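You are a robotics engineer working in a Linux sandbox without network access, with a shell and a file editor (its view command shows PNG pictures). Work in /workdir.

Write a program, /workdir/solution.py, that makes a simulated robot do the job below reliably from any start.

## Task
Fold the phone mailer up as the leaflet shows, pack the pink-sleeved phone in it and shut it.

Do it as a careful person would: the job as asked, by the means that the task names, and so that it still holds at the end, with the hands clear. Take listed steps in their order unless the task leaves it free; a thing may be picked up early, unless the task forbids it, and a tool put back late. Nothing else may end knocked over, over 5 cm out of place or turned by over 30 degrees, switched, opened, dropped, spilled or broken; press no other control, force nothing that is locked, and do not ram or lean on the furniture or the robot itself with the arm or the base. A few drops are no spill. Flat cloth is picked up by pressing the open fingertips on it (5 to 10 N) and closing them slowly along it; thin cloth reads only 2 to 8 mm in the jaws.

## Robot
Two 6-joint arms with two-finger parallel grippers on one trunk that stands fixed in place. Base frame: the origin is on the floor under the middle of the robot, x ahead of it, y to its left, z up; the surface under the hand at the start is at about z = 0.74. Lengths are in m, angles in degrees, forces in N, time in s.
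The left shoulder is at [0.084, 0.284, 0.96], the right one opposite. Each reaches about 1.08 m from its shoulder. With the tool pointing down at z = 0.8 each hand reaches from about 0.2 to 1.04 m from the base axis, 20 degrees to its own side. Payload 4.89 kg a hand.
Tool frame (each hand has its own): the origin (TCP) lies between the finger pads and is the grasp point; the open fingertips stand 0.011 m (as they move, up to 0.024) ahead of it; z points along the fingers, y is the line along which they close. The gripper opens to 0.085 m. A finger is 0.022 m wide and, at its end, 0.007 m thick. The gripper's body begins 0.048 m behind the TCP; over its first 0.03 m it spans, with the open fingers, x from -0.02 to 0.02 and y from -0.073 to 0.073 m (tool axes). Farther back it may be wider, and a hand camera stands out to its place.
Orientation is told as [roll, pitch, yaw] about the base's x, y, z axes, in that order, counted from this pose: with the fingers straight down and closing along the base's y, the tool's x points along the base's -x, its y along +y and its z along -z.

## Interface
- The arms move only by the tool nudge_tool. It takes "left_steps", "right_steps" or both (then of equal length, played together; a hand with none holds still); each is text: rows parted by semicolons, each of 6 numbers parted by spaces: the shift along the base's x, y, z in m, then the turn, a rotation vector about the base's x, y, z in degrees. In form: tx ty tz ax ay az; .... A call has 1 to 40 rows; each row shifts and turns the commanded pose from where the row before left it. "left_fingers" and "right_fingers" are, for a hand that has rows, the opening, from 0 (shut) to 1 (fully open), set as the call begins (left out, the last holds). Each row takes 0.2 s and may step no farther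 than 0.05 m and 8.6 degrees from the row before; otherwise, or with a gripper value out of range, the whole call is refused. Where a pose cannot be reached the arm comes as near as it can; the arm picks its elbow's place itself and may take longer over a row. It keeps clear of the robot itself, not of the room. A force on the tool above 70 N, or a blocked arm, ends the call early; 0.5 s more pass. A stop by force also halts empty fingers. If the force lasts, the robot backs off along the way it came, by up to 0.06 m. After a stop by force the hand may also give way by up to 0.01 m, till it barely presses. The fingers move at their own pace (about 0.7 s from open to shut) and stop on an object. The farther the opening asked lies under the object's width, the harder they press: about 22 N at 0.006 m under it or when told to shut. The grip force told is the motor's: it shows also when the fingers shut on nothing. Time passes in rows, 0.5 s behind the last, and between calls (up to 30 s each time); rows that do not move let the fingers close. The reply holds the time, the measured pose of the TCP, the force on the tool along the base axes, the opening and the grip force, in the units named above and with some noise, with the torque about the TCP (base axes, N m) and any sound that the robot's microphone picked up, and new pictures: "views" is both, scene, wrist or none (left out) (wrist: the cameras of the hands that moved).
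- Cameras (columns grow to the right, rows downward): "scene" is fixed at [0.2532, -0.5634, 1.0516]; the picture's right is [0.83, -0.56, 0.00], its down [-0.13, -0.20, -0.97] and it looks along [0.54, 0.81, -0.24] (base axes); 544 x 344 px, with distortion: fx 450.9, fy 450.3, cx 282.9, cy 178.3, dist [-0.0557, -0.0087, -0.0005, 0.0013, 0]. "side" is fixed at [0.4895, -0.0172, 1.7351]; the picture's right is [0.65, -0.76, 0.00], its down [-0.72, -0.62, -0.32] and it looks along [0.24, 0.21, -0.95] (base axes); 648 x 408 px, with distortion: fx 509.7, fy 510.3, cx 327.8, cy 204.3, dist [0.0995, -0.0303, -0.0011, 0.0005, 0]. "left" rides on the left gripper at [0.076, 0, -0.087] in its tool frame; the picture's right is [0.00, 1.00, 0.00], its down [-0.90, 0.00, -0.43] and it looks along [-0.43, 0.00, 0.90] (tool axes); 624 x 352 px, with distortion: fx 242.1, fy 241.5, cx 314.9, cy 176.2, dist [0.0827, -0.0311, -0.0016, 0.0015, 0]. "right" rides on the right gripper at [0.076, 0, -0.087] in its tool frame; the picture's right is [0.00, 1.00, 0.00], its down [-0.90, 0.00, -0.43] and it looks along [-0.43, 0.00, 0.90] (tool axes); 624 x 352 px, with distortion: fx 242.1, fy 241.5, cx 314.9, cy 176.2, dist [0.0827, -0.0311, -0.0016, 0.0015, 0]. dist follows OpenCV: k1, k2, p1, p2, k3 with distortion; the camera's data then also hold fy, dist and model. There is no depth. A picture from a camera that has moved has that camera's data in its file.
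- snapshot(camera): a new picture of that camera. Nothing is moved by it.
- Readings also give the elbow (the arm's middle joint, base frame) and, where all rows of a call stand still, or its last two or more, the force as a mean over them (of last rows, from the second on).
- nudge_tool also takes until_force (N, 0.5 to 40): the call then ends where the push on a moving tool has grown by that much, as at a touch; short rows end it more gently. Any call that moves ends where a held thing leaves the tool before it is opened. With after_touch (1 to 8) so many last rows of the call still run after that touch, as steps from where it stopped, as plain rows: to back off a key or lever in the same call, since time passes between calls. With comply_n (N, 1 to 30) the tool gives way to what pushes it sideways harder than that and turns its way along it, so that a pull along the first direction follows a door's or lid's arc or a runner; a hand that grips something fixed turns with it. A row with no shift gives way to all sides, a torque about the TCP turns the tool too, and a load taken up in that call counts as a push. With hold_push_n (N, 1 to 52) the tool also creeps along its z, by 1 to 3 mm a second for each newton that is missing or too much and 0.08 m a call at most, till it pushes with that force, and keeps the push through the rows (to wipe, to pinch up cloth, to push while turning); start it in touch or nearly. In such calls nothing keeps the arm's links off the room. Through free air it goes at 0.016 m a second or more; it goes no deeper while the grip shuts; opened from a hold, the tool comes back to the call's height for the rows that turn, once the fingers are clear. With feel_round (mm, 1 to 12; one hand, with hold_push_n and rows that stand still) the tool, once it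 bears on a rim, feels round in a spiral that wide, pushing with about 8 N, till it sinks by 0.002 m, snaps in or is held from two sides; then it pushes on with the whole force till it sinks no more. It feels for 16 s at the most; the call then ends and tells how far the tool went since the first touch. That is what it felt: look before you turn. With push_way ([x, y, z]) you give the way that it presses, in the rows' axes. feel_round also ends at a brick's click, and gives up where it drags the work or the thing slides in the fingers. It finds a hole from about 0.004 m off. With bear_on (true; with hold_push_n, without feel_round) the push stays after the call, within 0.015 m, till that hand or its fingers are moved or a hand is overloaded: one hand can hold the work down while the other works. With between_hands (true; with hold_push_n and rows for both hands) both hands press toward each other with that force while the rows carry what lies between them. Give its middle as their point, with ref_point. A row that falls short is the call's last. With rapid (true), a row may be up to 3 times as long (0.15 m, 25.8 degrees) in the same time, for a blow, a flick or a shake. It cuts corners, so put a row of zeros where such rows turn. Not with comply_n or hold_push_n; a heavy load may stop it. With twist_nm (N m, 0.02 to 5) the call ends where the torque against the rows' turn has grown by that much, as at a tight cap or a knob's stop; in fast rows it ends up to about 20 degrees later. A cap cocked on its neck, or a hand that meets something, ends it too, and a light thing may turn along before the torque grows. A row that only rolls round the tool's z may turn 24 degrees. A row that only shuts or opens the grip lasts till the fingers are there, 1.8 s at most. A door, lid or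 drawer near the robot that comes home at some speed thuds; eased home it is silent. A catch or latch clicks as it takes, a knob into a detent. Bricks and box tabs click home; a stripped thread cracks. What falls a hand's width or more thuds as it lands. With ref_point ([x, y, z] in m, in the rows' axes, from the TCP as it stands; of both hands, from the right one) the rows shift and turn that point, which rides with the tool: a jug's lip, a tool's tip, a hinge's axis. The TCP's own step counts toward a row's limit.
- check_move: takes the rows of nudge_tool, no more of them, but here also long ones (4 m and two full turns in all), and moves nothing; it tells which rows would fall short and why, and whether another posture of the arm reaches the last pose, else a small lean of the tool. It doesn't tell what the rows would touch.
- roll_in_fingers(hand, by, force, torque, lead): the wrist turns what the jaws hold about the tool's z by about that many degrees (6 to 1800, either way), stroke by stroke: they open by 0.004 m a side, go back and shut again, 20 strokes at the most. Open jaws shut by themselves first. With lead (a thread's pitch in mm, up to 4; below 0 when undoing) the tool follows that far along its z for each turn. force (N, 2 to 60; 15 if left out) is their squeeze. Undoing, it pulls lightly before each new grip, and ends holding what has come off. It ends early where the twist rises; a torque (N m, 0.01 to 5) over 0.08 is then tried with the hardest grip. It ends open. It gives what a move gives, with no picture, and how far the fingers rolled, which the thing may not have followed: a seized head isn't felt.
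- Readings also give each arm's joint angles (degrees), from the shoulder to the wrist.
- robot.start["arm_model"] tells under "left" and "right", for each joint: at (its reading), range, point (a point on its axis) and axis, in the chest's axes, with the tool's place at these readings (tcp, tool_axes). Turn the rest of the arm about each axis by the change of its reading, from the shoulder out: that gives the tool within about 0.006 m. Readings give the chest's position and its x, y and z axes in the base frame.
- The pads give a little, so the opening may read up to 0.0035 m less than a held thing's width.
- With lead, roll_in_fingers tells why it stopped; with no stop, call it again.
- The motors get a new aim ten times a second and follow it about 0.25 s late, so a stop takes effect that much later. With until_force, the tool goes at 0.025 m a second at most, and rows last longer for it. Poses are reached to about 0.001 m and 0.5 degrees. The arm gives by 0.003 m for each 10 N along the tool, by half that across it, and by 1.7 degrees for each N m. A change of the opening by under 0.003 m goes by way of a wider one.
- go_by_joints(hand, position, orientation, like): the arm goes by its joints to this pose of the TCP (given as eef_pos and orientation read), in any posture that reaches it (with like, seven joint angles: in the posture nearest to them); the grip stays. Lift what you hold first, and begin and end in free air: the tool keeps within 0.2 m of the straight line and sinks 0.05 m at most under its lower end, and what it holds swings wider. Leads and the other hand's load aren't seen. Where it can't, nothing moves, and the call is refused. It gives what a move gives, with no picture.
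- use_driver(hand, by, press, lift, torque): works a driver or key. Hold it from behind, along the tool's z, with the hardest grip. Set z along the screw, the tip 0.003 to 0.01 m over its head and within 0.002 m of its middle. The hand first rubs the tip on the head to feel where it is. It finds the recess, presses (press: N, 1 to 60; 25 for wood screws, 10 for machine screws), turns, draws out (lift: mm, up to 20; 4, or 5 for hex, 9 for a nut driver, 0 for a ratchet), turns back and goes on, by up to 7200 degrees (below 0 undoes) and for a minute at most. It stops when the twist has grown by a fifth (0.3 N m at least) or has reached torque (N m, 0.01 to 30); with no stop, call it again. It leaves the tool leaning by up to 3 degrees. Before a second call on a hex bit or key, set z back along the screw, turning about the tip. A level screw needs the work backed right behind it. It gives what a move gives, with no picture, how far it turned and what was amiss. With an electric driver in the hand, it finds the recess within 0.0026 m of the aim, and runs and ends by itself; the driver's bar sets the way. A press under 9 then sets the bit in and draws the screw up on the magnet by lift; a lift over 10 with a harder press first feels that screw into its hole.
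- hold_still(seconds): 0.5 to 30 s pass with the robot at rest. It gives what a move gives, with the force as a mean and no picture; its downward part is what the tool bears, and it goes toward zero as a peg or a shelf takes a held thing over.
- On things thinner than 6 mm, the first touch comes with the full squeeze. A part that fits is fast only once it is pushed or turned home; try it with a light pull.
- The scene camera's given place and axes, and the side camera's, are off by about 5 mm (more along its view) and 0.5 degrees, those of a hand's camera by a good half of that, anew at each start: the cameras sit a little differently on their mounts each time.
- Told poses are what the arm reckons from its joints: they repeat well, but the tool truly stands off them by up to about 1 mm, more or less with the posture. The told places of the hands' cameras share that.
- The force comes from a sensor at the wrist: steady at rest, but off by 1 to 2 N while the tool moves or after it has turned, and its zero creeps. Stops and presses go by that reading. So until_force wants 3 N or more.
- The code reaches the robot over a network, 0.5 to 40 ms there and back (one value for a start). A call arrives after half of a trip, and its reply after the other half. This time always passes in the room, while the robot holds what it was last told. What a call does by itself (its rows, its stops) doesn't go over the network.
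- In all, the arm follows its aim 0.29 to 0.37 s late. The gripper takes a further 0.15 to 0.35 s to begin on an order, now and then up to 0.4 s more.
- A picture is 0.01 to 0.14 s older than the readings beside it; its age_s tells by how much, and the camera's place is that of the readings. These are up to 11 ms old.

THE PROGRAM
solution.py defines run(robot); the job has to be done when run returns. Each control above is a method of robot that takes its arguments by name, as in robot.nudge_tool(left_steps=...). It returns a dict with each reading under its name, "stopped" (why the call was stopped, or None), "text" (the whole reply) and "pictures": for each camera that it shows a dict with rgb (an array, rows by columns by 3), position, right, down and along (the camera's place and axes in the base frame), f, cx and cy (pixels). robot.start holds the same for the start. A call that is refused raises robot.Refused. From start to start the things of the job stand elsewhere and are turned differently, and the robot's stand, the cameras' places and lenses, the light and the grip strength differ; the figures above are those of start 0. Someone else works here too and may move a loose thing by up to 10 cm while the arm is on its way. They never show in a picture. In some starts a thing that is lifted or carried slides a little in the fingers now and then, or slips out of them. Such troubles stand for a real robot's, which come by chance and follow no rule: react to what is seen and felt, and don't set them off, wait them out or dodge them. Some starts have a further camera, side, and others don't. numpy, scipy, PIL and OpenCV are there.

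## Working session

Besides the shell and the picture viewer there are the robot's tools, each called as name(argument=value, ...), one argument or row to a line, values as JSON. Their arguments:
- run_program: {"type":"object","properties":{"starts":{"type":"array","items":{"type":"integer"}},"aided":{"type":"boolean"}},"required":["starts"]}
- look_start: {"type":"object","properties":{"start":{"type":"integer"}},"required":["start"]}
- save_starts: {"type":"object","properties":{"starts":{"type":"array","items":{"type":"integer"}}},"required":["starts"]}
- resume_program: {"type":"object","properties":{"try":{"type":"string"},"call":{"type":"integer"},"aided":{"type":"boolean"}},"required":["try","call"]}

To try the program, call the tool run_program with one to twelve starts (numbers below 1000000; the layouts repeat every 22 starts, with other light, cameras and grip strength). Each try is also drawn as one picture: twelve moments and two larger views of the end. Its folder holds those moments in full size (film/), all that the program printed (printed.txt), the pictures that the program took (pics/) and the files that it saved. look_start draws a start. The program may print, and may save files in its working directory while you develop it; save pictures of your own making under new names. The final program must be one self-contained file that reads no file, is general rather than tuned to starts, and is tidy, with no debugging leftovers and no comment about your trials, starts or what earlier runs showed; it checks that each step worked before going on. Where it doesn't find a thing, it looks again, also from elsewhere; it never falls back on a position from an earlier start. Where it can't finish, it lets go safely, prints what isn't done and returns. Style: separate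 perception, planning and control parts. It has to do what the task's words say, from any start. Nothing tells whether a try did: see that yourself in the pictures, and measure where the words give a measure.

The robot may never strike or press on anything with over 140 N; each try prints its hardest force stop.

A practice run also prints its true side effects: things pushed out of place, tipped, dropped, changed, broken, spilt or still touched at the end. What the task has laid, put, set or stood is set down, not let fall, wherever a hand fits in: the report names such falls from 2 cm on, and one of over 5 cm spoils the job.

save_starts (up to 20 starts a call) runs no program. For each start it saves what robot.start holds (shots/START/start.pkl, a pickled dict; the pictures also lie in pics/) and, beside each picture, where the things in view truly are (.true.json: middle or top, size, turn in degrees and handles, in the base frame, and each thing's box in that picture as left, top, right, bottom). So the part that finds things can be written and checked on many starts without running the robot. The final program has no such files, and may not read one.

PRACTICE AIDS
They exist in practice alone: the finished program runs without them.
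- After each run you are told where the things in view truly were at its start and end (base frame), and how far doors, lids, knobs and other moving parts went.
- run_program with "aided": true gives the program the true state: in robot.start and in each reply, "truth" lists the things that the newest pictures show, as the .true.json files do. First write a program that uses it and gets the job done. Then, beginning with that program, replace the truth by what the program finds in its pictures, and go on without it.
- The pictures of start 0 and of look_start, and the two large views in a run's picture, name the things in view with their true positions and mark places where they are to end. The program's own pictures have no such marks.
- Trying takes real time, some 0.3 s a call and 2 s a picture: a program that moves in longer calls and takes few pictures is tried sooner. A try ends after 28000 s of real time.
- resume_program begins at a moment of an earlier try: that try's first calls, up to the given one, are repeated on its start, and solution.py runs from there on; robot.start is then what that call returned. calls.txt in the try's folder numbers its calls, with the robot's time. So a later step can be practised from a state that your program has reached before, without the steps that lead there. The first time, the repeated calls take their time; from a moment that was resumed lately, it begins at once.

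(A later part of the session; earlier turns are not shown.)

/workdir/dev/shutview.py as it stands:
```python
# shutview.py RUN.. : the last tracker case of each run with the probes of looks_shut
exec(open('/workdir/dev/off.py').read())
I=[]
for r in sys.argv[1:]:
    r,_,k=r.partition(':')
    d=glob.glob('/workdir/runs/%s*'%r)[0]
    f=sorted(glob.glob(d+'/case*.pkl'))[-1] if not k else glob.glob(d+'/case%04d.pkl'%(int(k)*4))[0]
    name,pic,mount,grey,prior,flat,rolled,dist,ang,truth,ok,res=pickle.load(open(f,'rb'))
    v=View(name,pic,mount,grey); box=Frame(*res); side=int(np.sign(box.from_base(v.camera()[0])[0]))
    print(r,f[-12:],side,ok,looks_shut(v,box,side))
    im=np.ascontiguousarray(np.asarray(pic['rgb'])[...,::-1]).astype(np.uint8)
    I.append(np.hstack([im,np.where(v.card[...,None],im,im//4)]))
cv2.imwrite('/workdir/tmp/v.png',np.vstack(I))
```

View /workdir/tmp/v1.png

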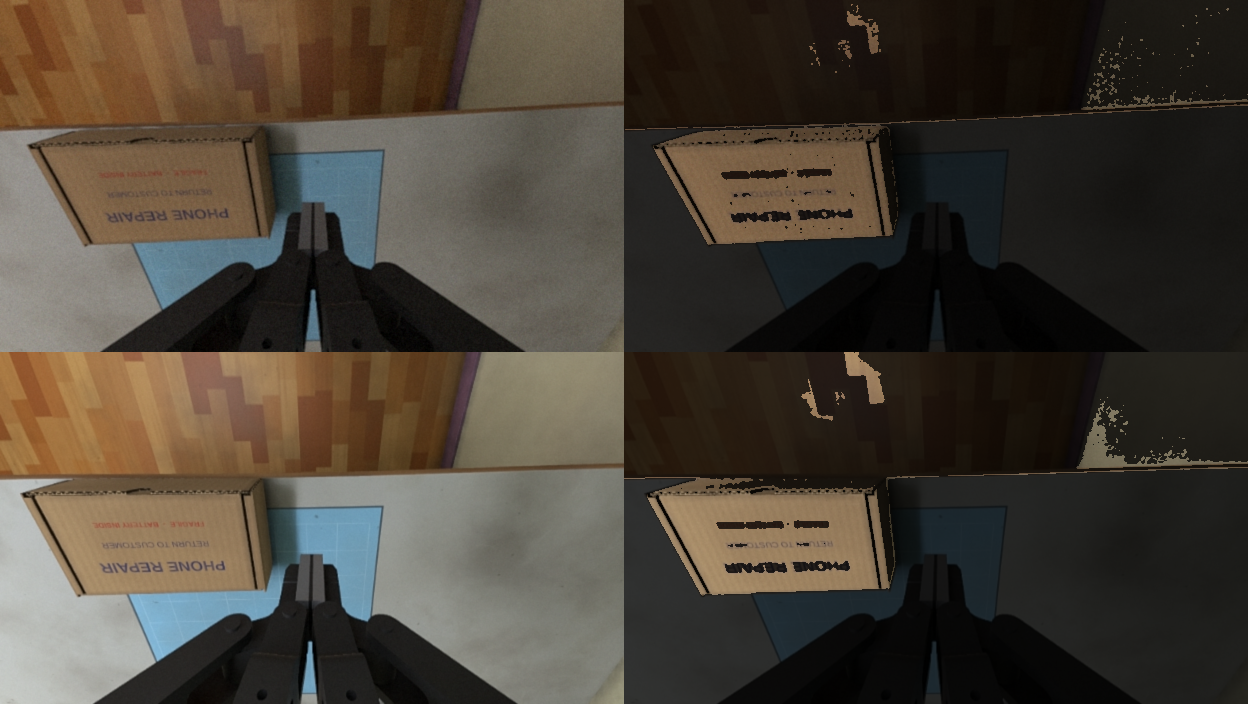

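```bash
cd /workdir && cat src/c_paths.py
```

```text
# ============================================================================
# Planning: paths of the fingertips, in the box frame
# ============================================================================

FRONT = -90         # azimuth of the box's front
LID_BACK = 25       # how far the lid leans back once the back wall stands
PACKING = 4         # the last stage; the folds before it take four, on alternate sides of the box

# A stretch of motion: poses to pass, the opening to take at its start, mm for
# each row, and seconds to stay at its end so that a crease takes its set.
Move = namedtuple('Move', 'poses grip speed dwell', defaults=(None, 40, 0))
# A fingertip that pins the box down, and the force that it is to feel.
Hold = namedtuple('Hold', 'point axes force')


def attitude(camera, lean_x=0.0, lean_y=0.0):
    """Fingers down with the camera at this azimuth, then the wrist leaning toward x and y."""
    x = heading(camera)
    return rotation(-lean_y * X) @ rotation(lean_x * Y) @ np.c_[x, np.cross(x, Z), -Z]


def outside(side):
    return FRONT + 90 * side


def tip_ahead(opening):
    """How far the fingertips' ends stand ahead of the TCP."""
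    return np.sqrt(57.5 ** 2 - (opening / 2 - 5.7) ** 2) - 33.2


def tip_corners(axes):
    """The corners of the shut fingertips' end, from its middle."""
    return grid([-11, 11], [-7, 7], [0]) @ axes.T


def tip_extent(axes, way):
    return (tip_corners(axes) @ way).max()


def face_on(point, axes, push, overlap=0):
    """The pose in which the shut fingers' face toward `push` meets the point, that far from their end."""
    corners = tip_corners(axes)
    lead = corners @ push
    middle = corners[lead > lead.max() - 3].mean(0)
    return point + axes[:, 2] * overlap - middle - push * (lead.max() - middle @ push), axes


def raised(pose, by):
    return pose[0] + by, pose[1]


class Crease:
    """A level crease through a point; its panel lies toward `outward` at angle 0."""

    def __init__(self, x, y, outward):
        self.origin, self.outward = vec(x, y, CARD / 2), outward
        self.axis = np.cross(outward, Z)

    def radial(self, angle):
        return self.outward * cosd(angle) + Z * sind(angle)

    def tangent(self, angle):
        return self.radial(angle + 90)

    def point(self, angle, radius, along=0.0, above=-CARD / 2):
        return self.origin + radius * self.radial(angle) + above * self.tangent(angle) + along * self.axis


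def park_pose(side):
    """Where the working hand waits and looks between two folds."""
    return vec(160 * side, -60, 170), attitude(FRONT)


def inside_view():
    return vec(0, -70, 170), attitude(FRONT)


def wait_point(side):
    """Where the holding hand waits and turns, while the work is on this side."""
    return vec(-150 * side, -50, 115)


def survey_poses(side):
    """Views of the flat blank from several sides, which tell how the hand's camera sits."""
    return [park_pose(side), (vec(120 * side, -10, 170), attitude(FRONT + 50 * side)),
            (vec(140 * side, 20, 170), attitude(FRONT + 110 * side)),
            (vec(40 * side, -70, 170), attitude(FRONT - 45 * side))]


def back_wall_hold(side):
    return Hold(vec(0, -30, CARD), attitude(FRONT, -35 * side, -20), vec(-2 * side, -8, 30))


def front_wall_hold(side):
    return Hold(vec(5 * side, 14, CARD), attitude(FRONT, -35 * side), vec(0, 8, 30))


def ear_hold(side):
    return Hold(vec(-15 * side, -7, CARD), attitude(FRONT, -35 * side), vec(-4 * side, 0, 30))


def base_hold(side):
    return Hold(vec(-35 * side, -7, CARD), attitude(outside(-side), -15 * side), vec(-6 * side, 0, 30))


def rim_hold(side):
    return Hold(vec(-107 * side, -5, RIM - 2), attitude(outside(-side), -16 * side), vec(-2 * side, 0, 32))


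def main_hold(stage):
    return {0: ear_hold, PACKING: rim_hold}.get(stage, base_hold)


def hold_moves(hold):
    """Over the place, just above the card, and pressing."""
    touch = hold.point + Z * tip_extent(hold.axes, -Z)
    above = vec(touch[0], touch[1] - 28, max(touch[2] + 30, 85))
    return [Move([(above, hold.axes)], grip=0), Move([(touch + 5 * Z, hold.axes)], speed=10),
            Move([(touch - 5 * Z, hold.axes)], speed=3)]


class EdgeLift:
    """Lifting a flat panel by friction, with a fingertip's face pressed against its edge."""

    def __init__(self, crease, radius, along, normal, axes, force, top):
        self.crease, self.radius, self.along, self.normal = crease, radius, along, normal
        self.axes, self.force, self.top = axes, force, top

    def pose(self, angle, squeeze):
        turn = rotation(self.crease.axis * angle)
        edge = np.cross(Z, self.normal)
        follow = aligning(edge, turn @ edge)
        point = self.crease.point(angle, self.radius, self.along) + turn @ (0.3 * Z - squeeze * self.normal)
        return face_on(point, follow @ self.axes, -follow @ self.normal)

    def approach(self):
        return Move([raised(self.pose(0, -9), 35 * Z), self.pose(0, -7)], grip=0)

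    def lift(self, squeeze):
        return Move([self.pose(angle, squeeze) for angle in steps(0, self.top, min(10, 800 / self.radius))[1:]])

    def leave(self):
        return Move([self.pose(self.top, -6)], speed=10)

    def moves(self):
        return [self.approach(), self.lift(5), self.leave()]


class Overfold:
    """Pressing a wall far past upright, so that it springs back to about upright.

    Toward the end the finger draws in to the crease: its friction then turns the
    push downward, and the box does not slide.
    """

    def __init__(self, crease, along, axes, start, top):
        self.crease, self.along, self.axes, self.start, self.top = crease, along, axes, start, top

    def pose(self, angle):
        push = self.crease.tangent(angle)
        point = self.crease.point(angle, np.interp(angle, [100, 130, 170], [34, 40, 34]), self.along, -1)
        return point - push * tip_extent(self.axes, push), self.axes

    def sweep(self, first, last):
        return Move([self.pose(angle) for angle in steps(first, last, 10)])

    def wall_angle(self, pose):
        """The angle of the wall under a fingertip that is truly at this pose."""
        corners = tip_corners(pose[1]) + pose[0] - self.crease.origin
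        out, up = corners @ self.crease.outward, corners[:, 2]
        return np.degrees(np.arctan2(up, out) + np.arcsin(CARD / 2 / np.hypot(out, up))).max() - 3

    def moves(self):
        return [self.sweep(self.start, self.top + 20), self.sweep(self.top + 20, 75)]


# A wall's fold: the lift of an edge, the moves that raise it, its overfold and the way out.
WallFold = namedtuple('WallFold', 'lift rise overfold leave')


def back_wall_fold(side):
    """The back wall is raised by the lid, whose wing has an edge that a finger can get under.

    The finger slides down to the wall only once that is nearly upright, and backs
    off as it does so: else its friction would fold the lid instead.
    """
    crease, normal = Crease(0, 59, Y), unit((15 * side, 43, 0))
    along, radius, camera = 113 * side, 101.7, FRONT - 19 * side
    lift = EdgeLift(Crease(0, 112, Y), radius, along, normal, attitude(camera), 12, 38)
    pushing, pressing = attitude(camera, 25 * side), attitude(FRONT, 30 * side, 15)

    def at_lid(wall, squeeze):
        lid = wall + np.interp(wall, [0, 12], [11, 21])
        point = crease.point(wall, 53, along, 0) + (radius - squeeze) * crease.radial(lid)
        return face_on(point - CARD / 2 * crease.tangent(lid), pushing, -normal, 15)

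    def at_wall(angle, radius, along):
        return face_on(crease.point(angle, radius, along * side, 1), pressing, crease.tangent(angle))

    rise = [Move([raised(at_lid(0, -12), 40 * Z), at_lid(0, -8)], speed=25),
            Move([at_lid(angle, 2) for angle in steps(0, 68, 5)]),
            Move([at_wall(*place) for place in ((94, 134, 98), (107, 134, 85), (88, 96, 82), (80, 66, 80),
                                                (87, 53, 72), (102, 42, 55))], speed=15)]
    overfold = Overfold(crease, 50 * side, pressing, 102, 151)
    leave = Move([raised(overfold.pose(75), vec(60 * side, 40, 0)), (vec(185 * side, 115, 80), attitude(FRONT, 15 * side))])
    return WallFold(lift, rise, overfold, leave)


def front_wall_fold(side):
    crease, along, radius = Crease(0, -59, -Y), -35 * side, 53
    lift = EdgeLift(crease, radius, along, -Y, attitude(FRONT), 15, 48)
    pushing = attitude(FRONT, 0, -15)

    def at_edge(angle, squeeze):
        return face_on(crease.point(angle, radius - squeeze, along), pushing, -pushing[:, 0], 9)

    def at_face(angle):
        axes = attitude(FRONT, side * np.interp(angle, [80, 110], [0, 25]), -15)
        return face_on(crease.point(angle, 43, along, 1), axes, crease.tangent(angle))

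    rise = [Move([raised(at_edge(18, -10), 20 * Z), raised(at_edge(18, 0), -8 * Y)], speed=20),
            Move([at_edge(angle, np.interp(angle, [40, 60], [3, 0])) for angle in steps(18, 70, 10)]
                 + [at_face(angle) for angle in steps(80, 110, 10)])]
    overfold = Overfold(crease, along, at_face(110)[1], 115, 146)
    leave = Move([raised(overfold.pose(75), vec(0, -20, 10)), (vec(70 * side, -105, 90), attitude(FRONT, 15 * side))])
    return WallFold(lift, rise, overfold, leave)


def ear_moves(side, end):
    """Sweep the ear at the front (end -1) or back (+1) in, nearly flat against its wall."""
    hinge = vec(100 * side, 59 * end, 0)

    def pose(angle, off=0):
        axes = attitude(FRONT, side * np.interp(angle, [80, 130], [48, 35]),
                        -end * np.interp(angle, [100, 150], [0, 18]))
        radial = vec(side * cosd(angle), -end * sind(angle), 0)
        push = vec(-side * sind(angle), -end * cosd(angle), 0)
        corners = tip_corners(axes)
        leading = corners[np.argmax(corners @ push)]
        radius = np.interp(angle, [0, 90, 140], [42, 35, 40]) - leading @ radial * np.interp(angle, [90, 140], [0, 1])
        point = hinge + radius * radial - push * (leading @ push + 1 + off)
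        point[2] = tip_extent(axes, -Z) + np.interp(angle, [30, 90], [12, 6.5])
        return point, axes

    start = pose(-48, 8)
    return [Move([raised(start, vec(65 * side, 18 * end, 58)), raised(start, 15 * end * Y)], grip=0),
            Move([pose(angle) for angle in steps(-48, 166, 12)], dwell=10),
            Move([pose(angle) for angle in steps(166, 75, 15)[1:]]
                 + [(pose(75)[0] + vec(45 * side, 0, 70), attitude(FRONT, 30 * side))])]


def upright_moves(side, end):
    """Press a folded ear's top down, which pulls its wall upright."""
    over, near, top, down, up = ((vec(96 * side, y * end, z), attitude(outside(side), 0, -8 * (end > 0)))
                                 for y, z in ((34, 80), (34, 60), (33, 54), (26, 47), (26, 80)))
    return [Move([over, near], grip=0), Move([top, down], speed=3), Move([up])]


def side_lift(side):
    return EdgeLift(Crease(159 * side, 0, side * X), 54, 0, side * X, attitude(outside(side)), 12, 56)


def side_raise_moves(side):
    """Raise the side wall by its lifted inner half, then crease its top over the ears."""
    crease, axes = Crease(103 * side, 0, side * X), attitude(outside(side))

    def pose(wall, strip, inner, squeeze=2):
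        bend = crease.origin + 53.3 * crease.radial(wall) + 6.7 * crease.radial(wall + strip)
        angle = wall + strip + inner
        push = crease.tangent(angle)
        if angle < 80:
            return face_on(bend + (50 - squeeze) * crease.radial(angle) - CARD / 2 * push, axes, -side * X, 13)
        return bend + 37 * crease.radial(angle) - push * (tip_extent(axes, push) + 0.5), axes

    def at(x, z, lean):
        leaning = attitude(outside(side), lean * side)
        return vec(x * side, 0, z) + 11 * leaning[:, 0], leaning

    start = pose(0, 0, 17, 0)
    return [Move([raised(start, vec(15 * side, 0, 30)), raised(start, 10 * side * X)], speed=25),
            Move([pose(0, 0, 17)], speed=6),
            Move([pose(wall, 0.55 * min(wall, 20), 17 + 0.85 * min(wall, 20)) for wall in steps(0, 40, 7)[1:]]
                 + [pose(wall, 11, 30, 0) for wall in steps(40, 90, 7)[1:]]),
            Move([at(139, 92, 0), at(184, 82, 0), at(185, 69, 25)], speed=20),
            Move([at(104, 69, 25)], speed=12),
            Move([at(92, 66, 15), at(80, 61, 0), at(68, 60, 0)], speed=4),
            Move([at(68, 45, 0)], speed=3, dwell=8),
            Move([at(72, 62, 0), at(110, 90, 0), at(150, 120, 0)], speed=15)]


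def astride_side(side, x, z, lean, opening):
    """The open fingers on both sides of the side wall, with the outer one's end at x and z."""
    half = max(opening, 9.7) / 2
    return vec(side * (x - half * cosd(lean)), 0, z + half * sind(lean)), attitude(FRONT, lean * side)


def side_roll_moves(side):
    """Take the side wall between the open fingers and bring it upright."""
    pose = partial(astride_side, side)
    return [Move([pose(200, 85, 35, 55), pose(190, 40, 48, 55)], grip=55),
            Move([pose(x, z, 48, 55) for x, z in ((150, 39), (125, 35), (105, 28))], speed=8),
            *(Move([pose(104.8, z, lean, opening)] * 2, opening, 6)
              for lean, opening, z in ((30, 48, 28), (15, 40, 28), (0, 35, 22)))]


def side_pinch_moves(side):
    """Pinch the upright side wall low down, which brings its tabs over their slots."""
    return [Move([astride_side(side, 104.8, 6, 0, opening)] * 2, opening, 6) for opening in (35, 22, 14, 8)]


def side_seat_moves(side):
    """Press the rolled wall's top, so that its tabs click into their slots."""
    over, near, down, clear = ((vec(98 * side, 0, z), attitude(outside(side))) for z in (110, 64, 47, 100))
    return [Move([over], grip=0), Move([near]), Move([down], speed=3, dwell=3), Move([near, clear], speed=10)]


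def on_lid(back, x, ahead, up, axes):
    """A pose given from the lid's crease in the axes of the lid, which leans back by this angle."""
    lean = rotation(-back * X)
    return vec(0, 61, 54.4) + lean @ vec(x, -ahead, up), lean @ axes


# A fold in the shut fingers: the moves up to the grip, and those after it.
GripFold = namedtuple('GripFold', 'take fold')


def wing_fold(side, flip):
    """Twist the wing forward in the fingers, then pinch it flat against the lid."""
    camera = outside(side) + flip
    axes = attitude(camera, 35 * side)

    def twisted(angle, out=0):
        turn = rotation(-side * angle * Z)
        point = vec(92 * side, 0, 72) + turn @ (16 * side * X - axes[:, 2] * out)
        return on_lid(LID_BACK, point[0], -point[1], point[2], turn @ axes)

    def astride(x, ahead, opening):
        return on_lid(LID_BACK, x * side, ahead + opening / 2, 72, attitude(camera, 48 * side))

    take = [Move([raised(twisted(0, 50), vec(12 * side, -30, 0)), twisted(0, 45)], grip=50),
            Move([twisted(0)], speed=20), Move([twisted(0)] * 4, grip=0)]
    fold = [Move([twisted(angle) for angle in np.r_[steps(0, 115, 8)[1:], steps(115, 62, 8)[1:]]]),
            Move([twisted(62)] * 3, grip=30), Move([twisted(62, 50)], speed=20),
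            Move([astride(150, 5, 34), astride(138, -8, 34)], grip=34), Move([astride(85, -6, 34)], speed=8),
            Move([astride(80, -2, 26)] * 2 + [astride(66, -2, 26)], 26, 6),
            Move([astride(66, -2, 16)] * 3, 16), Move([astride(66, -2, 9)] * 3, 7, dwell=4),
            Move([astride(66, -2, 28)] * 2, 28, 5), Move([astride(66, -3, 56)] * 2, 56, 5),
            Move([astride(135, -3, 56)])]
    return GripFold(take, fold)


def flap_fold(side, flip):
    """Bend the tuck flap forward, but not so far that it would not press on the front wall."""
    def pose(back, lean, above=10):
        axes = attitude(outside(side) + flip, 0, -lean)
        return on_lid(back, 45 * side, 0, 115, np.eye(3))[0] - axes[:, 2] * above, axes

    start = pose(LID_BACK + 6, 0)
    take = [Move([raised(start, vec(100 * side, -20, 45)), raised(start, 45 * Z)], grip=70),
            Move([start], speed=20), Move([start] * 4, grip=0)]
    fold = [Move([pose(LID_BACK + 6 + 24 * share, 45 * share) for share in steps(0, 1, 0.1)[1:]]
                 + [pose(LID_BACK + 30 * share, 22 + 23 * share) for share in steps(1, 0, 0.15)[1:]]),
            Move([pose(LID_BACK, 22)] * 3, grip=40),
            Move([pose(LID_BACK, 22, 60), raised(pose(LID_BACK, 22, 60), 100 * side * X)])]
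    return GripFold(take, fold)


# Shutting the lid: the moves that bring it forward, the one that tucks its flap in,
# and those that press it home from above and from behind.
Shutting = namedtuple('Shutting', 'swing tuck press')


def shutting(side, lead=3):
    """The front finger pushes the flap, `lead` mm further than geometry asks; the back one rides on the lid."""
    opening, x = 46, -15 * side

    def way(angle):
        return vec(0, -sind(angle), cosd(angle))

    def pose(lid, flap=56):
        axes = attitude(outside(side), 0, -np.interp(lid, [-10, 30, 48, 64], [18, 0, 0, 16]))
        push = way(lid + flap + 90)
        corners = -np.sign(axes[1, 1]) * np.outer([opening / 2, opening / 2 + 7], axes[:, 1])
        contact = (vec(x, 63.5, 54.3) + 115 * way(lid) + 31 * way(lid + flap)
                   + push * (np.interp(flap, [56, 100], [0, lead]) - CARD / 2))
        return contact - corners[np.argmax(corners @ push)], axes

    def pressing(z):
        return vec(x, -33 - opening / 2 * cosd(30), z - opening / 2 * sind(30)), attitude(outside(side), 0, -30)

    def behind(y, z):
        return vec(x, y, z), attitude(outside(side))

    start = pose(-50)
    swing = [Move([raised(start, vec(100 * side, -110, 70)), raised(start, vec(0, -30, 70)), start], grip=opening),
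             Move([pose(lid) for lid in steps(-50, 50, 7)[1:]], speed=20)]
    tuck = Move([pose(lid, np.interp(lid, [50, 57, 64, 71], [56, 108, 108, 101]))
                 for lid in (*steps(50, 57, 1), *steps(60, 71, 3))], speed=8)
    press = [Move([raised(tuck.poses[-1], vec(0, -12, 1))], speed=4),
             Move([pressing(75), pressing(54)], speed=6, dwell=8), Move([pressing(62)], speed=3), Move([pressing(110)]),
             Move([behind(84, 95), behind(80, 42)], grip=0), Move([behind(64.5, 42)], speed=3, dwell=3),
             Move([behind(80, 42), behind(80, 120)], speed=15)]
    return Shutting(swing, tuck, press)


def stage_paths(stage, side):
    """The working and the holding hand's paths in one of the stages, each as a list of variants."""
    folds, holds = [[[Move([park_pose(side)])]]], [main_hold(stage)(side)]
    if stage == 0:
        holds += [back_wall_hold(side), front_wall_hold(side)]
        for fold in (back_wall_fold(side), front_wall_fold(side)):
            folds.append([fold.lift.moves() + fold.rise + fold.overfold.moves() + [fold.leave]])
    if stage in (0, 1):
        folds += [[moves(side, end)] for moves in (ear_moves, upright_moves) for end in (-1, 1)]
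    if stage in (1, 2):
        folds += [[side_lift(side).moves() + side_raise_moves(side)], [side_seat_moves(side)],
                  [side_roll_moves(side) + side_pinch_moves(side)]]
    if stage in (2, 3):
        folds.append([sum(wing_fold(side, flip), []) for flip in (0, 180)])
    if stage == 3:
        folds.append([sum(flap_fold(side, flip), []) for flip in (0, 180)])
    if stage == PACKING:
        swing, tuck, press = shutting(side)
        folds.append([swing + [tuck] + press])
    return ([[poses_via(park_pose(side)[0], moves) for moves in fold] for fold in folds],
            [[poses_via(wait_point(side), hold_moves(hold))] for hold in holds])


def poses_via(point, moves):
    """The poses of moves that begin and end at this point."""
    poses = [pose for move in moves for pose in move.poses]
    return [(point, poses[0][1]), *poses, (point, poses[-1][1])]
```

```bash
cd /workdir && cat src/d_plan.py
```

```text
# ============================================================================
# Planning: the arms' reach, and where the box is worked on
# ============================================================================

SHOULDERS = {'left': vec(60, 420, 960), 'right': vec(60, -420, 960)}
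OFFSETS = {'left': -134.0, 'right': 134.0}   # of the upper arm and the wrist, sideways from the forearm's plane
UPPER_ARM, FOREARM = 425.0, 392.0
ROW_TURN = 8.0          # the most that a row turns the tool
TRAVEL_HEIGHT = 240.0   # of the fingertips over the table: above the standing lid
PHONE_ROOM = 66.0       # between the blank's outline and the phone's middle line

# Where the box lies in one stage, on which of its sides the work is, and by which hand.
Station = namedtuple('Station', 'frame side hand')


def wrist_links(hand, tips, ways):
    """For fingertips that point these ways: the wrist from the shoulder, the arm's heading, and the link between."""
    wrist = tips - 266 * ways - SHOULDERS[hand]
    swing = (np.arctan2(wrist[..., 1], wrist[..., 0])
             - np.arcsin(OFFSETS[hand] / np.maximum(np.hypot(wrist[..., 0], wrist[..., 1]), abs(OFFSETS[hand]))))
    out = np.stack([np.cos(swing), np.sin(swing), 0 * swing], -1)
    link = np.cross(ways, np.cross(Z, out))
    return wrist, out, link / np.linalg.norm(link, axis=-1, keepdims=True)


def arm_state(hand, tips, cameras, ways):
    """The length from shoulder to wrist and the last joint's angle, for fingertips with these x and z axes."""
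    wrist, out, link = wrist_links(hand, tips, ways)
    joint = wrist - 100 * link
    roll = np.arctan2((np.cross(cameras, link) * ways).sum(-1), -(link * cameras).sum(-1))
    return np.hypot((joint * out).sum(-1), joint[..., 2]), np.degrees(roll)


def skeleton(hand, tips, ways):
    """Points along the upper arm and the forearm, and the wrist's middle."""
    wrist, out, link = wrist_links(hand, tips, ways)
    aside = OFFSETS[hand] * np.cross(Z, out)
    end = wrist - 100 * link - aside
    length = np.linalg.norm(end, axis=-1, keepdims=True)
    along = np.minimum((UPPER_ARM ** 2 - FOREARM ** 2 + length ** 2) / (2 * length), UPPER_ARM)
    elbow = (along * end + np.sqrt(UPPER_ARM ** 2 - along ** 2) * np.cross(end, np.cross(Z, out))) / length
    limbs = ([share * elbow + aside for share in (0.6, 0.8, 1)]
             + [elbow + share * (end - elbow) for share in (0.25, 0.5, 0.75)])
    return SHOULDERS[hand] + np.stack(limbs, -2), SHOULDERS[hand] + wrist[..., None, :]


def placed(poses, origins, yaws):
    """The poses' points, x axes and z axes, with their frame at each of the places."""
    tips, cameras, ways = (spin(part, yaws) for part in zip(*[(p, axes[:, 0], axes[:, 2]) for p, axes in poses]))
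    return tips + origins[:, None], cameras, ways


def arm_gaps(hand, poses, hold, origins, yaws):
    """For each place: how near one arm comes to the other's wrist, while this hand passes the poses."""
    limbs, wrists = skeleton(hand, *placed(poses, origins, yaws)[::2])
    held_limbs, held_wrist = skeleton(other(hand), *placed([(hold.point, hold.axes)], origins, yaws)[::2])
    return np.linalg.norm([limbs - held_wrist, held_limbs - wrists], axis=-1).min((0, 2, 3))


def penalty(value, easy, limit):
    """Nothing up to the easy value, 25 at the limit and infinite beyond it."""
    return np.where(value > limit, np.inf, 25 * (np.maximum(value - easy, 0) / (limit - easy)) ** 2)


def strains(hand, poses, origins, yaws):
    """How hard it is for the arm to pass these poses with their frame at each place; inf if it cannot."""
    stretch, roll = arm_state(hand, *placed(poses, origins, yaws))
    wraps = (np.abs(np.diff(roll, axis=1)) > 180).any(1)
    return (penalty(stretch.max(1), 770, 808) + penalty(-stretch.min(1), -300, -230)
            + penalty(np.abs(roll).max(1) + 360 * wraps, 150, 171))


def strain(hand, poses, frame=BASE):
    return strains(hand, poses, frame.origin[None], vec(frame.yaw))[0]


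def glide(hand, start, goal, speed):
    """Poses from start to goal, one for each row; the hand rolls the way that its last joint allows."""
    shift, tilt = goal[0] - start[0], rotvec_of(aligning(start[1][:, 2], goal[1][:, 2]))
    roll = azimuth(start[1].T @ rotation(-tilt) @ goal[1][:, 0])
    paths = []
    for turn in (roll, roll - np.copysign(360, roll)):
        rows = max(1, np.linalg.norm(shift) / speed, np.hypot(np.linalg.norm(tilt), turn) / ROW_TURN)
        path = [(start[0] + share * shift, rotation(share * tilt) @ start[1] @ rotation(share * turn * Z))
                for share in np.linspace(0, 1, int(np.ceil(rows - 1e-6)) + 1)]
        points, axes = map(np.array, zip(*path))
        paths.append(path[1:])
        if np.abs(np.diff(arm_state(hand, points, axes[:, :, 0], axes[:, :, 2])[1])).max() < 180:
            return paths[-1]
    return paths[0]


def station_costs(stage, side, hand, origins, yaws, edge):
    """For each place of the box: the cost of doing a stage there, with this hand on this side."""
    def depth(points):
        return edge.from_base(spin(points, yaws) + origins[:, None])[..., 0].min(1)

    pressed = main_hold(stage)(side)
    facing = np.abs(wrap(yaws + outside(side) - azimuth(SHOULDERS[hand] - SHOULDERS[other(hand)])))
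    costs = (penalty(-depth(grid([-105, 105], [-61, 61], [0])), -5, 18 if stage == PACKING else 55)
             + penalty(-depth([pressed.point, back_wall_hold(side).point, 60 * Y]), -30, -10)
             + penalty(facing, 55, 80))
    work, hold = stage_paths(stage, side)
    for arm, paths in ((other(hand), hold), (hand, work)):
        hardest = np.zeros(len(costs))
        for variants in paths:
            left = np.isfinite(costs + hardest)
            easiest = np.min([strains(arm, poses, origins[left], yaws[left]) for poses in variants], 0)
            hardest[left] = np.maximum(hardest[left], easiest)
        costs += hardest
    left, poses = np.isfinite(costs), [pose for variants in work for pose in variants[0]]
    costs[left] += penalty(-arm_gaps(hand, poses, pressed, origins[left], yaws[left]), -210, -170)
    return costs


def cost_at(frame, stations, stage, edge):
    """The cost of this stage and of the following ones at its station, were the box in this frame."""
    return sum(station_costs(later, station.side, station.hand, frame.origin[None], vec(frame.yaw), edge)[0]
               for later, station in enumerate(stations)
               if later >= stage and station.frame is stations[stage].frame)


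def room_for(points, origins, yaws):
    """For each place of the blank: its distance from each of the points."""
    offsets = points[:, :2] - origins[:, None, :2]
    c, s = cosd(yaws)[:, None], sind(yaws)[:, None]
    x, y = np.abs(c * offsets[..., 0] + s * offsets[..., 1]), c * offsets[..., 1] - s * offsets[..., 0]
    return np.min([np.hypot(np.maximum(x - width, 0), np.maximum(np.abs(y - middle) - depth, 0))
                   for width, middle, depth in ((215, 0, 56), (154, 0, 112), (135, 110, 111), (87, 160, 114))], 0)


def spare_room(phone, blank, origins, yaws, flat):
    """For each place of the mailer: how much further off than needed the phone lies.

    The flat blank is dragged there; later, the box with its side walls spread is turned round there.
    """
    line = phone.to_base(grid([-45, 0, 45], [0], [0]))
    if not flat:
        return np.linalg.norm((line - origins[:, None])[..., :2], axis=2).min(1) - 222 - PHONE_ROOM
    return np.min([room_for(line, blank.origin + share * (origins - blank.origin),
                            blank.yaw + share * wrap(yaws - blank.yaw)).min(1) - PHONE_ROOM + 18 * (share < 1)
                   for share in steps(0.1, 1, 0.1)], 0)


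def in_the_way(phone, blank, stations, margin=0):
    first = stations[0].frame
    return any(spare_room(phone, blank, frame.origin[None], vec(frame.yaw), frame is first)[0] < margin
               for frame, _, _ in stations)


def plan_stations(blank, table, phone):
    """The stages' stations.

    Where both arms reach well, the box stays in one place and the hands take
    turns.  Else one arm does all of the work, and turns the box round between
    the stages.
    """
    places = grid(steps(20, 220, 10), np.arange(table.first + 320, table.last - 319, 25), np.arange(0, 360, 10))
    origins = np.r_[[blank.origin], table.edge.to_base(places * (1, 1, 0))]
    yaws = np.r_[blank.yaw, places[:, 2] + table.edge.yaw]
    crowded = {flat: spare_room(phone, blank, origins, yaws, flat) < 0 for flat in (True, False)}
    costs = {(stage, side, hand): station_costs(stage, side, hand, origins, yaws, table.edge)
             for stage in range(PACKING + 1) for side in (1, -1) for hand in HANDS}

    def best(costs, start):
        effort = np.linalg.norm(origins - start.origin, axis=1) / 60 + np.abs(wrap(yaws - start.yaw)) / 30
        totals = costs + effort + 2 * (effort > 0)
        return totals.min(), Frame(origins[totals.argmin()], yaws[totals.argmin()])

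    plans = []
    for side in (1, -1):
        for hand in HANDS:
            roles = [(side, hand), (-side, other(hand))] * 2 + [(-side, other(hand))]
            total = sum(costs[(stage, *role)] for stage, role in enumerate(roles))
            total, frame = best(total + 15 * crowded[True], blank)
            plans.append((total, [Station(frame, *role) for role in roles]))
            total, frame, stations = 60, blank, []
            for stage, (stage_side, _) in enumerate(roles):
                cost, frame = best(costs[stage, stage_side, hand] + 8 * crowded[stage == 0], frame)
                total += cost
                stations.append(Station(frame, stage_side, hand))
            plans.append((total, stations))
    total, stations = min(plans, key=lambda plan: plan[0])
    if np.isinf(total):
        raise Trouble('there is no place on the table where both arms can work')
    return stations


def plan_drag(blank, goal, edge, hands):
    """A hand and its poses for a stroke that drags the flat blank toward the goal, and where that leads.

    The fingertips press on an outer side wall.  The card lags behind them, so
    they go further than it is to go.
    """
    distance, angle = blank.gap(goal)
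    strokes = []
    for shorter in (1, 2, 4):
        end = blank.toward(goal, min(1, 45 / max(angle, 1), 170 / max(distance, 1)) / shorter)
        for side in (1, -1):
            first, last = (frame.to_base(130 * side * X) for frame in (blank, end))
            for camera in (0, 180):
                poses = [(first + 1.15 * share * (last - first),
                          attitude(blank.yaw + camera + 1.35 * share * (end.yaw - blank.yaw)))
                         for share in steps(0, 1, 0.125)]
                tips = np.array([point + way * axes[:, 1] for point, axes in poses for way in (-46, 46)])
                overhang = penalty(-edge.from_base(tips)[:, 0].min(), -20, -4)
                strokes += [(strain(hand, [raised(poses[0], 70 * Z), *poses, raised(poses[-1], 70 * Z)])
                             + overhang + 10 * shorter + 5 * rank, hand, poses, end)
                            for rank, hand in enumerate(hands)]
    cost, *stroke = min(strokes, key=lambda stroke: stroke[0])
    if np.isinf(cost):
        raise Trouble('the blank cannot be reached')
    return stroke


def plan_carry(box, goal, hands):
    """A hand and its poses on the front wall that take the box toward the goal, and where that leads."""
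    carries, short_way = [], wrap(goal.yaw - box.yaw)
    for turn in (short_way, short_way - np.copysign(360, short_way)):
        for reach in (1, 0.5):
            frames = [box.toward(goal, share, turn) for share in np.linspace(0, reach, 25)]
            for camera in (0, 180):
                poses = [frame.pose_to_base((vec(0, -59, 22), attitude(camera))) for frame in frames]
                carries += [(strain(hand, [raised(poses[0], 90 * Z), *poses, raised(poses[-1], 90 * Z)])
                             + abs(turn) / 20 + 20 / reach + 5 * rank, hand, poses, frames[-1])
                            for rank, hand in enumerate(hands)]
    cost, *carry = min(carries, key=lambda carry: carry[0])
    if np.isinf(cost):
        raise Trouble('the box cannot be reached')
    return carry


def plan_transfer(phone, goal, hands, leans=(0, 15, -15, 30, -30, 38, -38)):
    """A hand and its poses for taking the phone and for setting it down at the goal; or None."""
    options = []
    for lean in leans:
        for camera in (0, 180):
            grip = vec(lean * 2 / 3, 0, 8 + 11 * abs(sind(lean))), attitude(camera, lean)
            if grip[1][2, 0] < -sind(20):
                continue
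            for turn in (0, 180):
                ends = [frame.pose_to_base(grip) for frame in (phone, Frame(goal.origin, goal.yaw + turn))]
                options += [(sum(strain(hand, [end, raised(end, 85 * Z)]) for end in ends) + abs(lean) / 2
                             + np.linalg.norm(rotvec_of(ends[1][1] @ ends[0][1].T)) / 60 + 5 * rank, hand, *ends)
                            for rank, hand in enumerate(hands)]
    cost, *transfer = min(options, key=lambda option: option[0])
    return transfer if np.isfinite(cost) else None


def easy_to_pack(phone, stations):
    """Whether a hand can bring the phone to the box while it is upright enough to miss the lid's wings."""
    return plan_transfer(phone, stations[-1].frame, HANDS, (0, 15, -15)) is not None


def plan_parking(phone, table, blank, stations):
    """A bare place for the phone, out of the mailer's way and in reach; or None."""
    points = table.edge.to_base(grid(steps(70, 330, 20), steps(table.first + 110, table.last - 110, 20), [0]))
    around = grid(steps(-80, 80, 20), steps(-60, 60, 20), [0]) @ table.edge.axes.T
    own = np.abs(phone.from_base(points[:, None] + around))
    own = (own[..., 0] < PHONE_LENGTH / 2 + 30) & (own[..., 1] < PHONE_WIDTH / 2 + 30)
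    free = ((map_lookup(table.bare, points[:, None] + around) > 0.45) | own).mean(1) > 0.95
    ends = np.array([phone.origin, stations[-1].frame.origin])
    for point in sorted(points[free], key=lambda point: np.linalg.norm(point - ends)):
        place = Frame(point, table.edge.yaw)
        if (not in_the_way(place, blank, stations, margin=25)
                and min(strain(hand, [place.pose_to_base((85 * Z, attitude(180)))]) for hand in HANDS) < 3
                and easy_to_pack(place, stations) and plan_transfer(phone, place, HANDS)):
            return place
    return None


def toward_shoulder(hand, point):
    return unit((SHOULDERS[hand] - point) * (1, 1, 0))


def lookout_pose(hand, target, distance, turn=0):
    """High over the table at this distance from the shoulder, with the camera looking toward the target."""
    back = toward_shoulder(hand, target)
    point = SHOULDERS[hand] - distance * back
    return vec(*point[:2], target[2] + TRAVEL_HEIGHT), attitude(azimuth(back) + turn)


def overlook_pose(hand, target, back=80):
    """The lookout nearest to the target from which the camera has it well in view."""
    distance = np.linalg.norm((SHOULDERS[hand] - target)[:2]) - back
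    return lookout_pose(hand, target, np.clip(distance, 400, 820))


def way_round(box, start, goal):
    """The points to pass between start and goal so as to keep clear of the standing lid."""
    def clear(a, b):
        x, y, z = np.linspace(box.from_base(a), box.from_base(b), 40)[3:-3].T
        return not ((np.abs(x) < 205) & (y > -15) & (y < 245) & (z < TRAVEL_HEIGHT - 10)).any()

    level = min(start[2], goal[2]) - box.origin[2]
    ways = [[]]
    for side in (1, -1):
        front, back = (box.to_base(vec(225 * side, y, level)) for y in (-40, 265))
        ways += [[front], [back], [front, back], [back, front]]
    ways = [[start, *way, goal] for way in ways]
    return min(ways, key=lambda way: sum(np.linalg.norm(b - a) + 1000 * (not clear(a, b))
                                         for a, b in zip(way, way[1:])))[1:-1]
```

```bash
cd /workdir && cat src/a_geometry.py src/e_control.py; python3 dev/shutview.py 051_start70:430 051_start87:458 051_start77:468
```

```text
"""Fold the phone mailer, pack the pink-sleeved phone in it and shut it.

Lengths are in mm, angles in degrees and forces in N.  A pose is a pair of the
point between the fingertips' ends and the tool's axes.  The box frame has its
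origin on the table under the middle of the mailer's base, x along the base and
y toward the lid; a side is +1 or -1, by the sign of x.
"""
import re
from collections import namedtuple
from contextlib import suppress
from functools import partial

import cv2
import numpy as np
from scipy.optimize import least_squares
from scipy.spatial.transform import Rotation

# ============================================================================
# Geometry
# ============================================================================

X, Y, Z = np.eye(3)
HANDS = ('left', 'right')
TABLE_HEIGHT = 740.0        # until a fingertip has felt it
CARD = 3.0                  # thickness
RIM = 56.0                  # height of a rolled side wall
PHONE_WIDTH, PHONE_LENGTH, PHONE_HEIGHT = 56.0, 134.0, 21.0

# The right half of the flat blank, anticlockwise from the front wall's notch.
INNER_WALL = [(158, -56), (213, -53), (213, -41), (216, -41), (216, -21), (213, -21),
              (213, 21), (216, 21), (216, 41), (213, 41), (213, 53), (158, 56)]
HALF_OUTLINE = [(10, -112), (100, -112), (130, -108), (154, -94), (154, -62), *INNER_WALL,
                (154, 62), (154, 94), (130, 108), (100, 110), (92, 114), (111, 124), (125, 143),
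                (135, 167), (135, 206), (92, 221), (87, 228), (87, 255), (82, 267), (70, 274)]
OUTLINE = np.array(HALF_OUTLINE + [(-x, y) for x, y in HALF_OUTLINE[::-1]], float)


class Trouble(Exception):
    """A step could not be done."""


def vec(*values):
    return np.array(values, float)


def unit(v):
    return np.asarray(v, float) / np.linalg.norm(v)


def sind(angle):
    return np.sin(np.radians(angle))


def cosd(angle):
    return np.cos(np.radians(angle))


def heading(angle):
    return vec(cosd(angle), sind(angle), 0)


def azimuth(v):
    return np.degrees(np.arctan2(v[1], v[0]))


def wrap(angle):
    return (angle + 180) % 360 - 180


def rotation(rotvec):
    return Rotation.from_rotvec(np.radians(rotvec)).as_matrix()


def rotvec_of(matrix):
    return np.degrees(Rotation.from_matrix(matrix).as_rotvec())


def aligning(a, b):
    """The smallest rotation that takes the unit vector a to b."""
    axis = np.cross(a, b)
    size = np.linalg.norm(axis)
    return rotation(axis / max(size, 1e-9) * np.degrees(np.arctan2(size, a @ b)))


def steps(first, last, step):
    return np.linspace(first, last, int(np.ceil(abs(last - first) / step)) + 1)


def grid(*axes):
    """All combinations of the axes' values, one in each row."""
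    return np.stack(np.meshgrid(*axes, indexing='ij'), -1).reshape(-1, len(axes))


def spin(points, yaws):
    """The points (n, 3) turned about z by each of the yaws: (len(yaws), n, 3)."""
    c, s = cosd(yaws)[:, None], sind(yaws)[:, None]
    x, y, z = np.asarray(points, float).T
    return np.stack([c * x - s * y, s * x + c * y, z + 0 * c], -1)


def other(hand):
    return 'left' if hand == 'right' else 'right'


class Frame:
    """An upright frame, given in the robot's base frame."""

    def __init__(self, origin, yaw):
        self.origin = np.array(origin, float)
        self.yaw = float(yaw)
        self.axes = rotation(Z * self.yaw)

    def to_base(self, points):
        return np.asarray(points, float) @ self.axes.T + self.origin

    def from_base(self, points):
        return (np.asarray(points, float) - self.origin) @ self.axes

    def pose_to_base(self, pose):
        return self.to_base(pose[0]), self.axes @ pose[1]

    def pose_from_base(self, pose):
        return self.from_base(pose[0]), self.axes.T @ pose[1]

    def toward(self, goal, share, turn=None):
        """The frame that lies this share of the way to the goal."""
        turn = wrap(goal.yaw - self.yaw) if turn is None else turn
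        return Frame(self.origin + share * (goal.origin - self.origin), self.yaw + share * turn)

    def gap(self, goal):
        """The distance and the angle to the goal."""
        return np.linalg.norm((goal.origin - self.origin)[:2]), abs(wrap(goal.yaw - self.yaw))


BASE = Frame((0, 0, 0), 0)


# ============================================================================
# Control: the arms and the cameras
# ============================================================================

MAX_OPENING = 85.0
GIVE = 0.36     # mm that an arm gives for each N
TOOL_DOWN = np.diag([-1.0, 1.0, -1.0])


class Arms:
    """Moves the fingertips through poses of the base frame."""

    def __init__(self, robot):
        self.robot, self.reading = robot, robot.start
        self.aim = {hand: self.tcp(hand) for hand in HANDS}
        self.grip = {hand: self.opening(hand) for hand in HANDS}
        self.clicks = 0

    def tcp(self, hand):
        turn = Rotation.from_euler('xyz', self.reading[hand + '_orientation'], degrees=True)
        return 1000 * vec(*self.reading[hand + '_eef_pos']), turn.as_matrix() @ TOOL_DOWN

    def opening(self, hand):
        return np.clip(1000 * self.reading[hand + '_opening'], 0, MAX_OPENING)

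    def force(self, hand):
        return vec(*self.reading[hand + '_ft_force'])

    def pose(self, hand):
        """The fingertips' commanded pose."""
        point, axes = self.aim[hand]
        return point + axes[:, 2] * tip_ahead(self.grip[hand]), axes

    def measured(self, hand):
        point, axes = self.tcp(hand)
        return point + axes[:, 2] * tip_ahead(self.opening(hand)), axes

    def take(self, reply):
        self.reading = reply
        self.clicks += sum(line.count('click') for line in re.findall(r'heard:.*', reply['text']))

    def wait(self, seconds):
        self.take(self.robot.hold_still(seconds=seconds))

    def move(self, hand, poses, grip=None, speed=40, until_force=None):
        """Pass the poses; True if a touch of until_force ended that."""
        if grip is not None:
            self.grip[hand] = grip
        path = [self.pose(hand)]
        for pose in poses:
            path += glide(hand, path[-1], pose, speed)
        path = [(point - axes[:, 2] * tip_ahead(self.grip[hand]), axes) for point, axes in path[1:]]
        options = {} if until_force is None else {'until_force': until_force}
        if grip is not None:
            options[hand + '_fingers'] = grip / MAX_OPENING
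        jolts = 0
        while path:
            held = self.aim[other(hand)]
            stop = self.send({hand: path[:40]}, options)
            options.pop(hand + '_fingers', None)
            if not stop:
                path = path[40:]
            elif 'left the tool' in stop or f'({other(hand)} hand)' in stop and (jolts := jolts + 1) < 3:
                path = path[int(re.search(r'row (\d+)', stop).group(1)) - 1:]
                self.recover({hand: path.pop(0), other(hand): held})
            elif until_force and 'limit' not in stop:
                return True
            else:
                raise Trouble(stop)
        miss = np.linalg.norm(self.tcp(hand)[0] - self.aim[hand][0])
        if miss > 12 + 0.7 * np.linalg.norm(self.force(hand)):
            self.aim[hand] = self.tcp(hand)
            raise Trouble(f'the {hand} hand fell {miss:.0f} mm short')
        return False

    def steady(self, hand):
        """Let the hand come to rest in free air, and count its aim from where it then is."""
        self.move(hand, [self.pose(hand)] * 2)
        self.aim[hand] = self.tcp(hand)

    def shift(self, hand, by, **options):
        return self.move(hand, [raised(self.pose(hand), by)], **options)

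    def send(self, paths, options):
        """One call with a row for each of the TCPs' poses; why it was stopped, if it was."""
        rows = {}
        for hand, path in paths.items():
            rows[hand + '_steps'] = ';'.join(
                ' '.join(f'{value:.6f}' for value in (*(b[0] - a[0]) / 1000, *rotvec_of(b[1] @ a[1].T)))
                for a, b in zip([self.aim[hand], *path], path))
        self.take(self.robot.nudge_tool(**rows, **options))
        if self.reading['stopped']:
            self.aim = {hand: self.tcp(hand) for hand in HANDS}
        else:
            self.aim.update({hand: path[-1] for hand, path in paths.items()})
        return self.reading['stopped']

    def recover(self, goals):
        """Take up both TCPs' aims again: any stop drops them, and with that the holding hand's press."""
        for _ in range(3):
            paths = {hand: glide(hand, self.aim[hand], goal, 6) for hand, goal in goals.items()}
            rows = max(map(len, paths.values()))
            stop = self.send({hand: path + path[-1:] * (rows - len(path)) for hand, path in paths.items()}, {})
            if not stop:
                return
        raise Trouble(stop)

    def press(self, hand, force, zero):
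        """Shift the hand till it feels this force."""
        for _ in range(3):
            missing = force - (self.force(hand) - zero)
            if np.abs(missing).max() < 2:
                break
            self.shift(hand, -GIVE * missing, speed=4)

    def touch_down(self, hand, height, force):
        """Lower the hand till it bears on something at about this height; that thing's true height."""
        point, axes = self.pose(hand)
        self.move(hand, [(vec(*point[:2], height + 14), axes)], speed=15)
        zero = self.force(hand)
        if not self.shift(hand, -28 * Z, speed=1.5, until_force=4):
            raise Trouble('nothing was under the fingers')
        self.press(hand, (self.force(hand) - zero) * (1, 1, 0) + force * Z, zero)
        return self.measured(hand)[0][2]


class Cameras:
    """Takes views, and keeps what is known of each camera's mount and colour cast."""

    def __init__(self, robot):
        self.robot, self.mounts, self.greys = robot, {}, {}

    def view(self, name):
        picture = self.robot.snapshot(camera=name)['pictures'][name]
        return View(name, picture, self.mounts.get(name, np.zeros(6)), self.greys.get(name))

    def balance(self, views, blank):
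        for view in views:
            if view.balance(blank):
                self.greys[view.name] = view.grey


051_start70 case1720.pkl 1 True False
051_start87 case1832.pkl -1 True False
051_start77 case1872.pkl 1 True False
```

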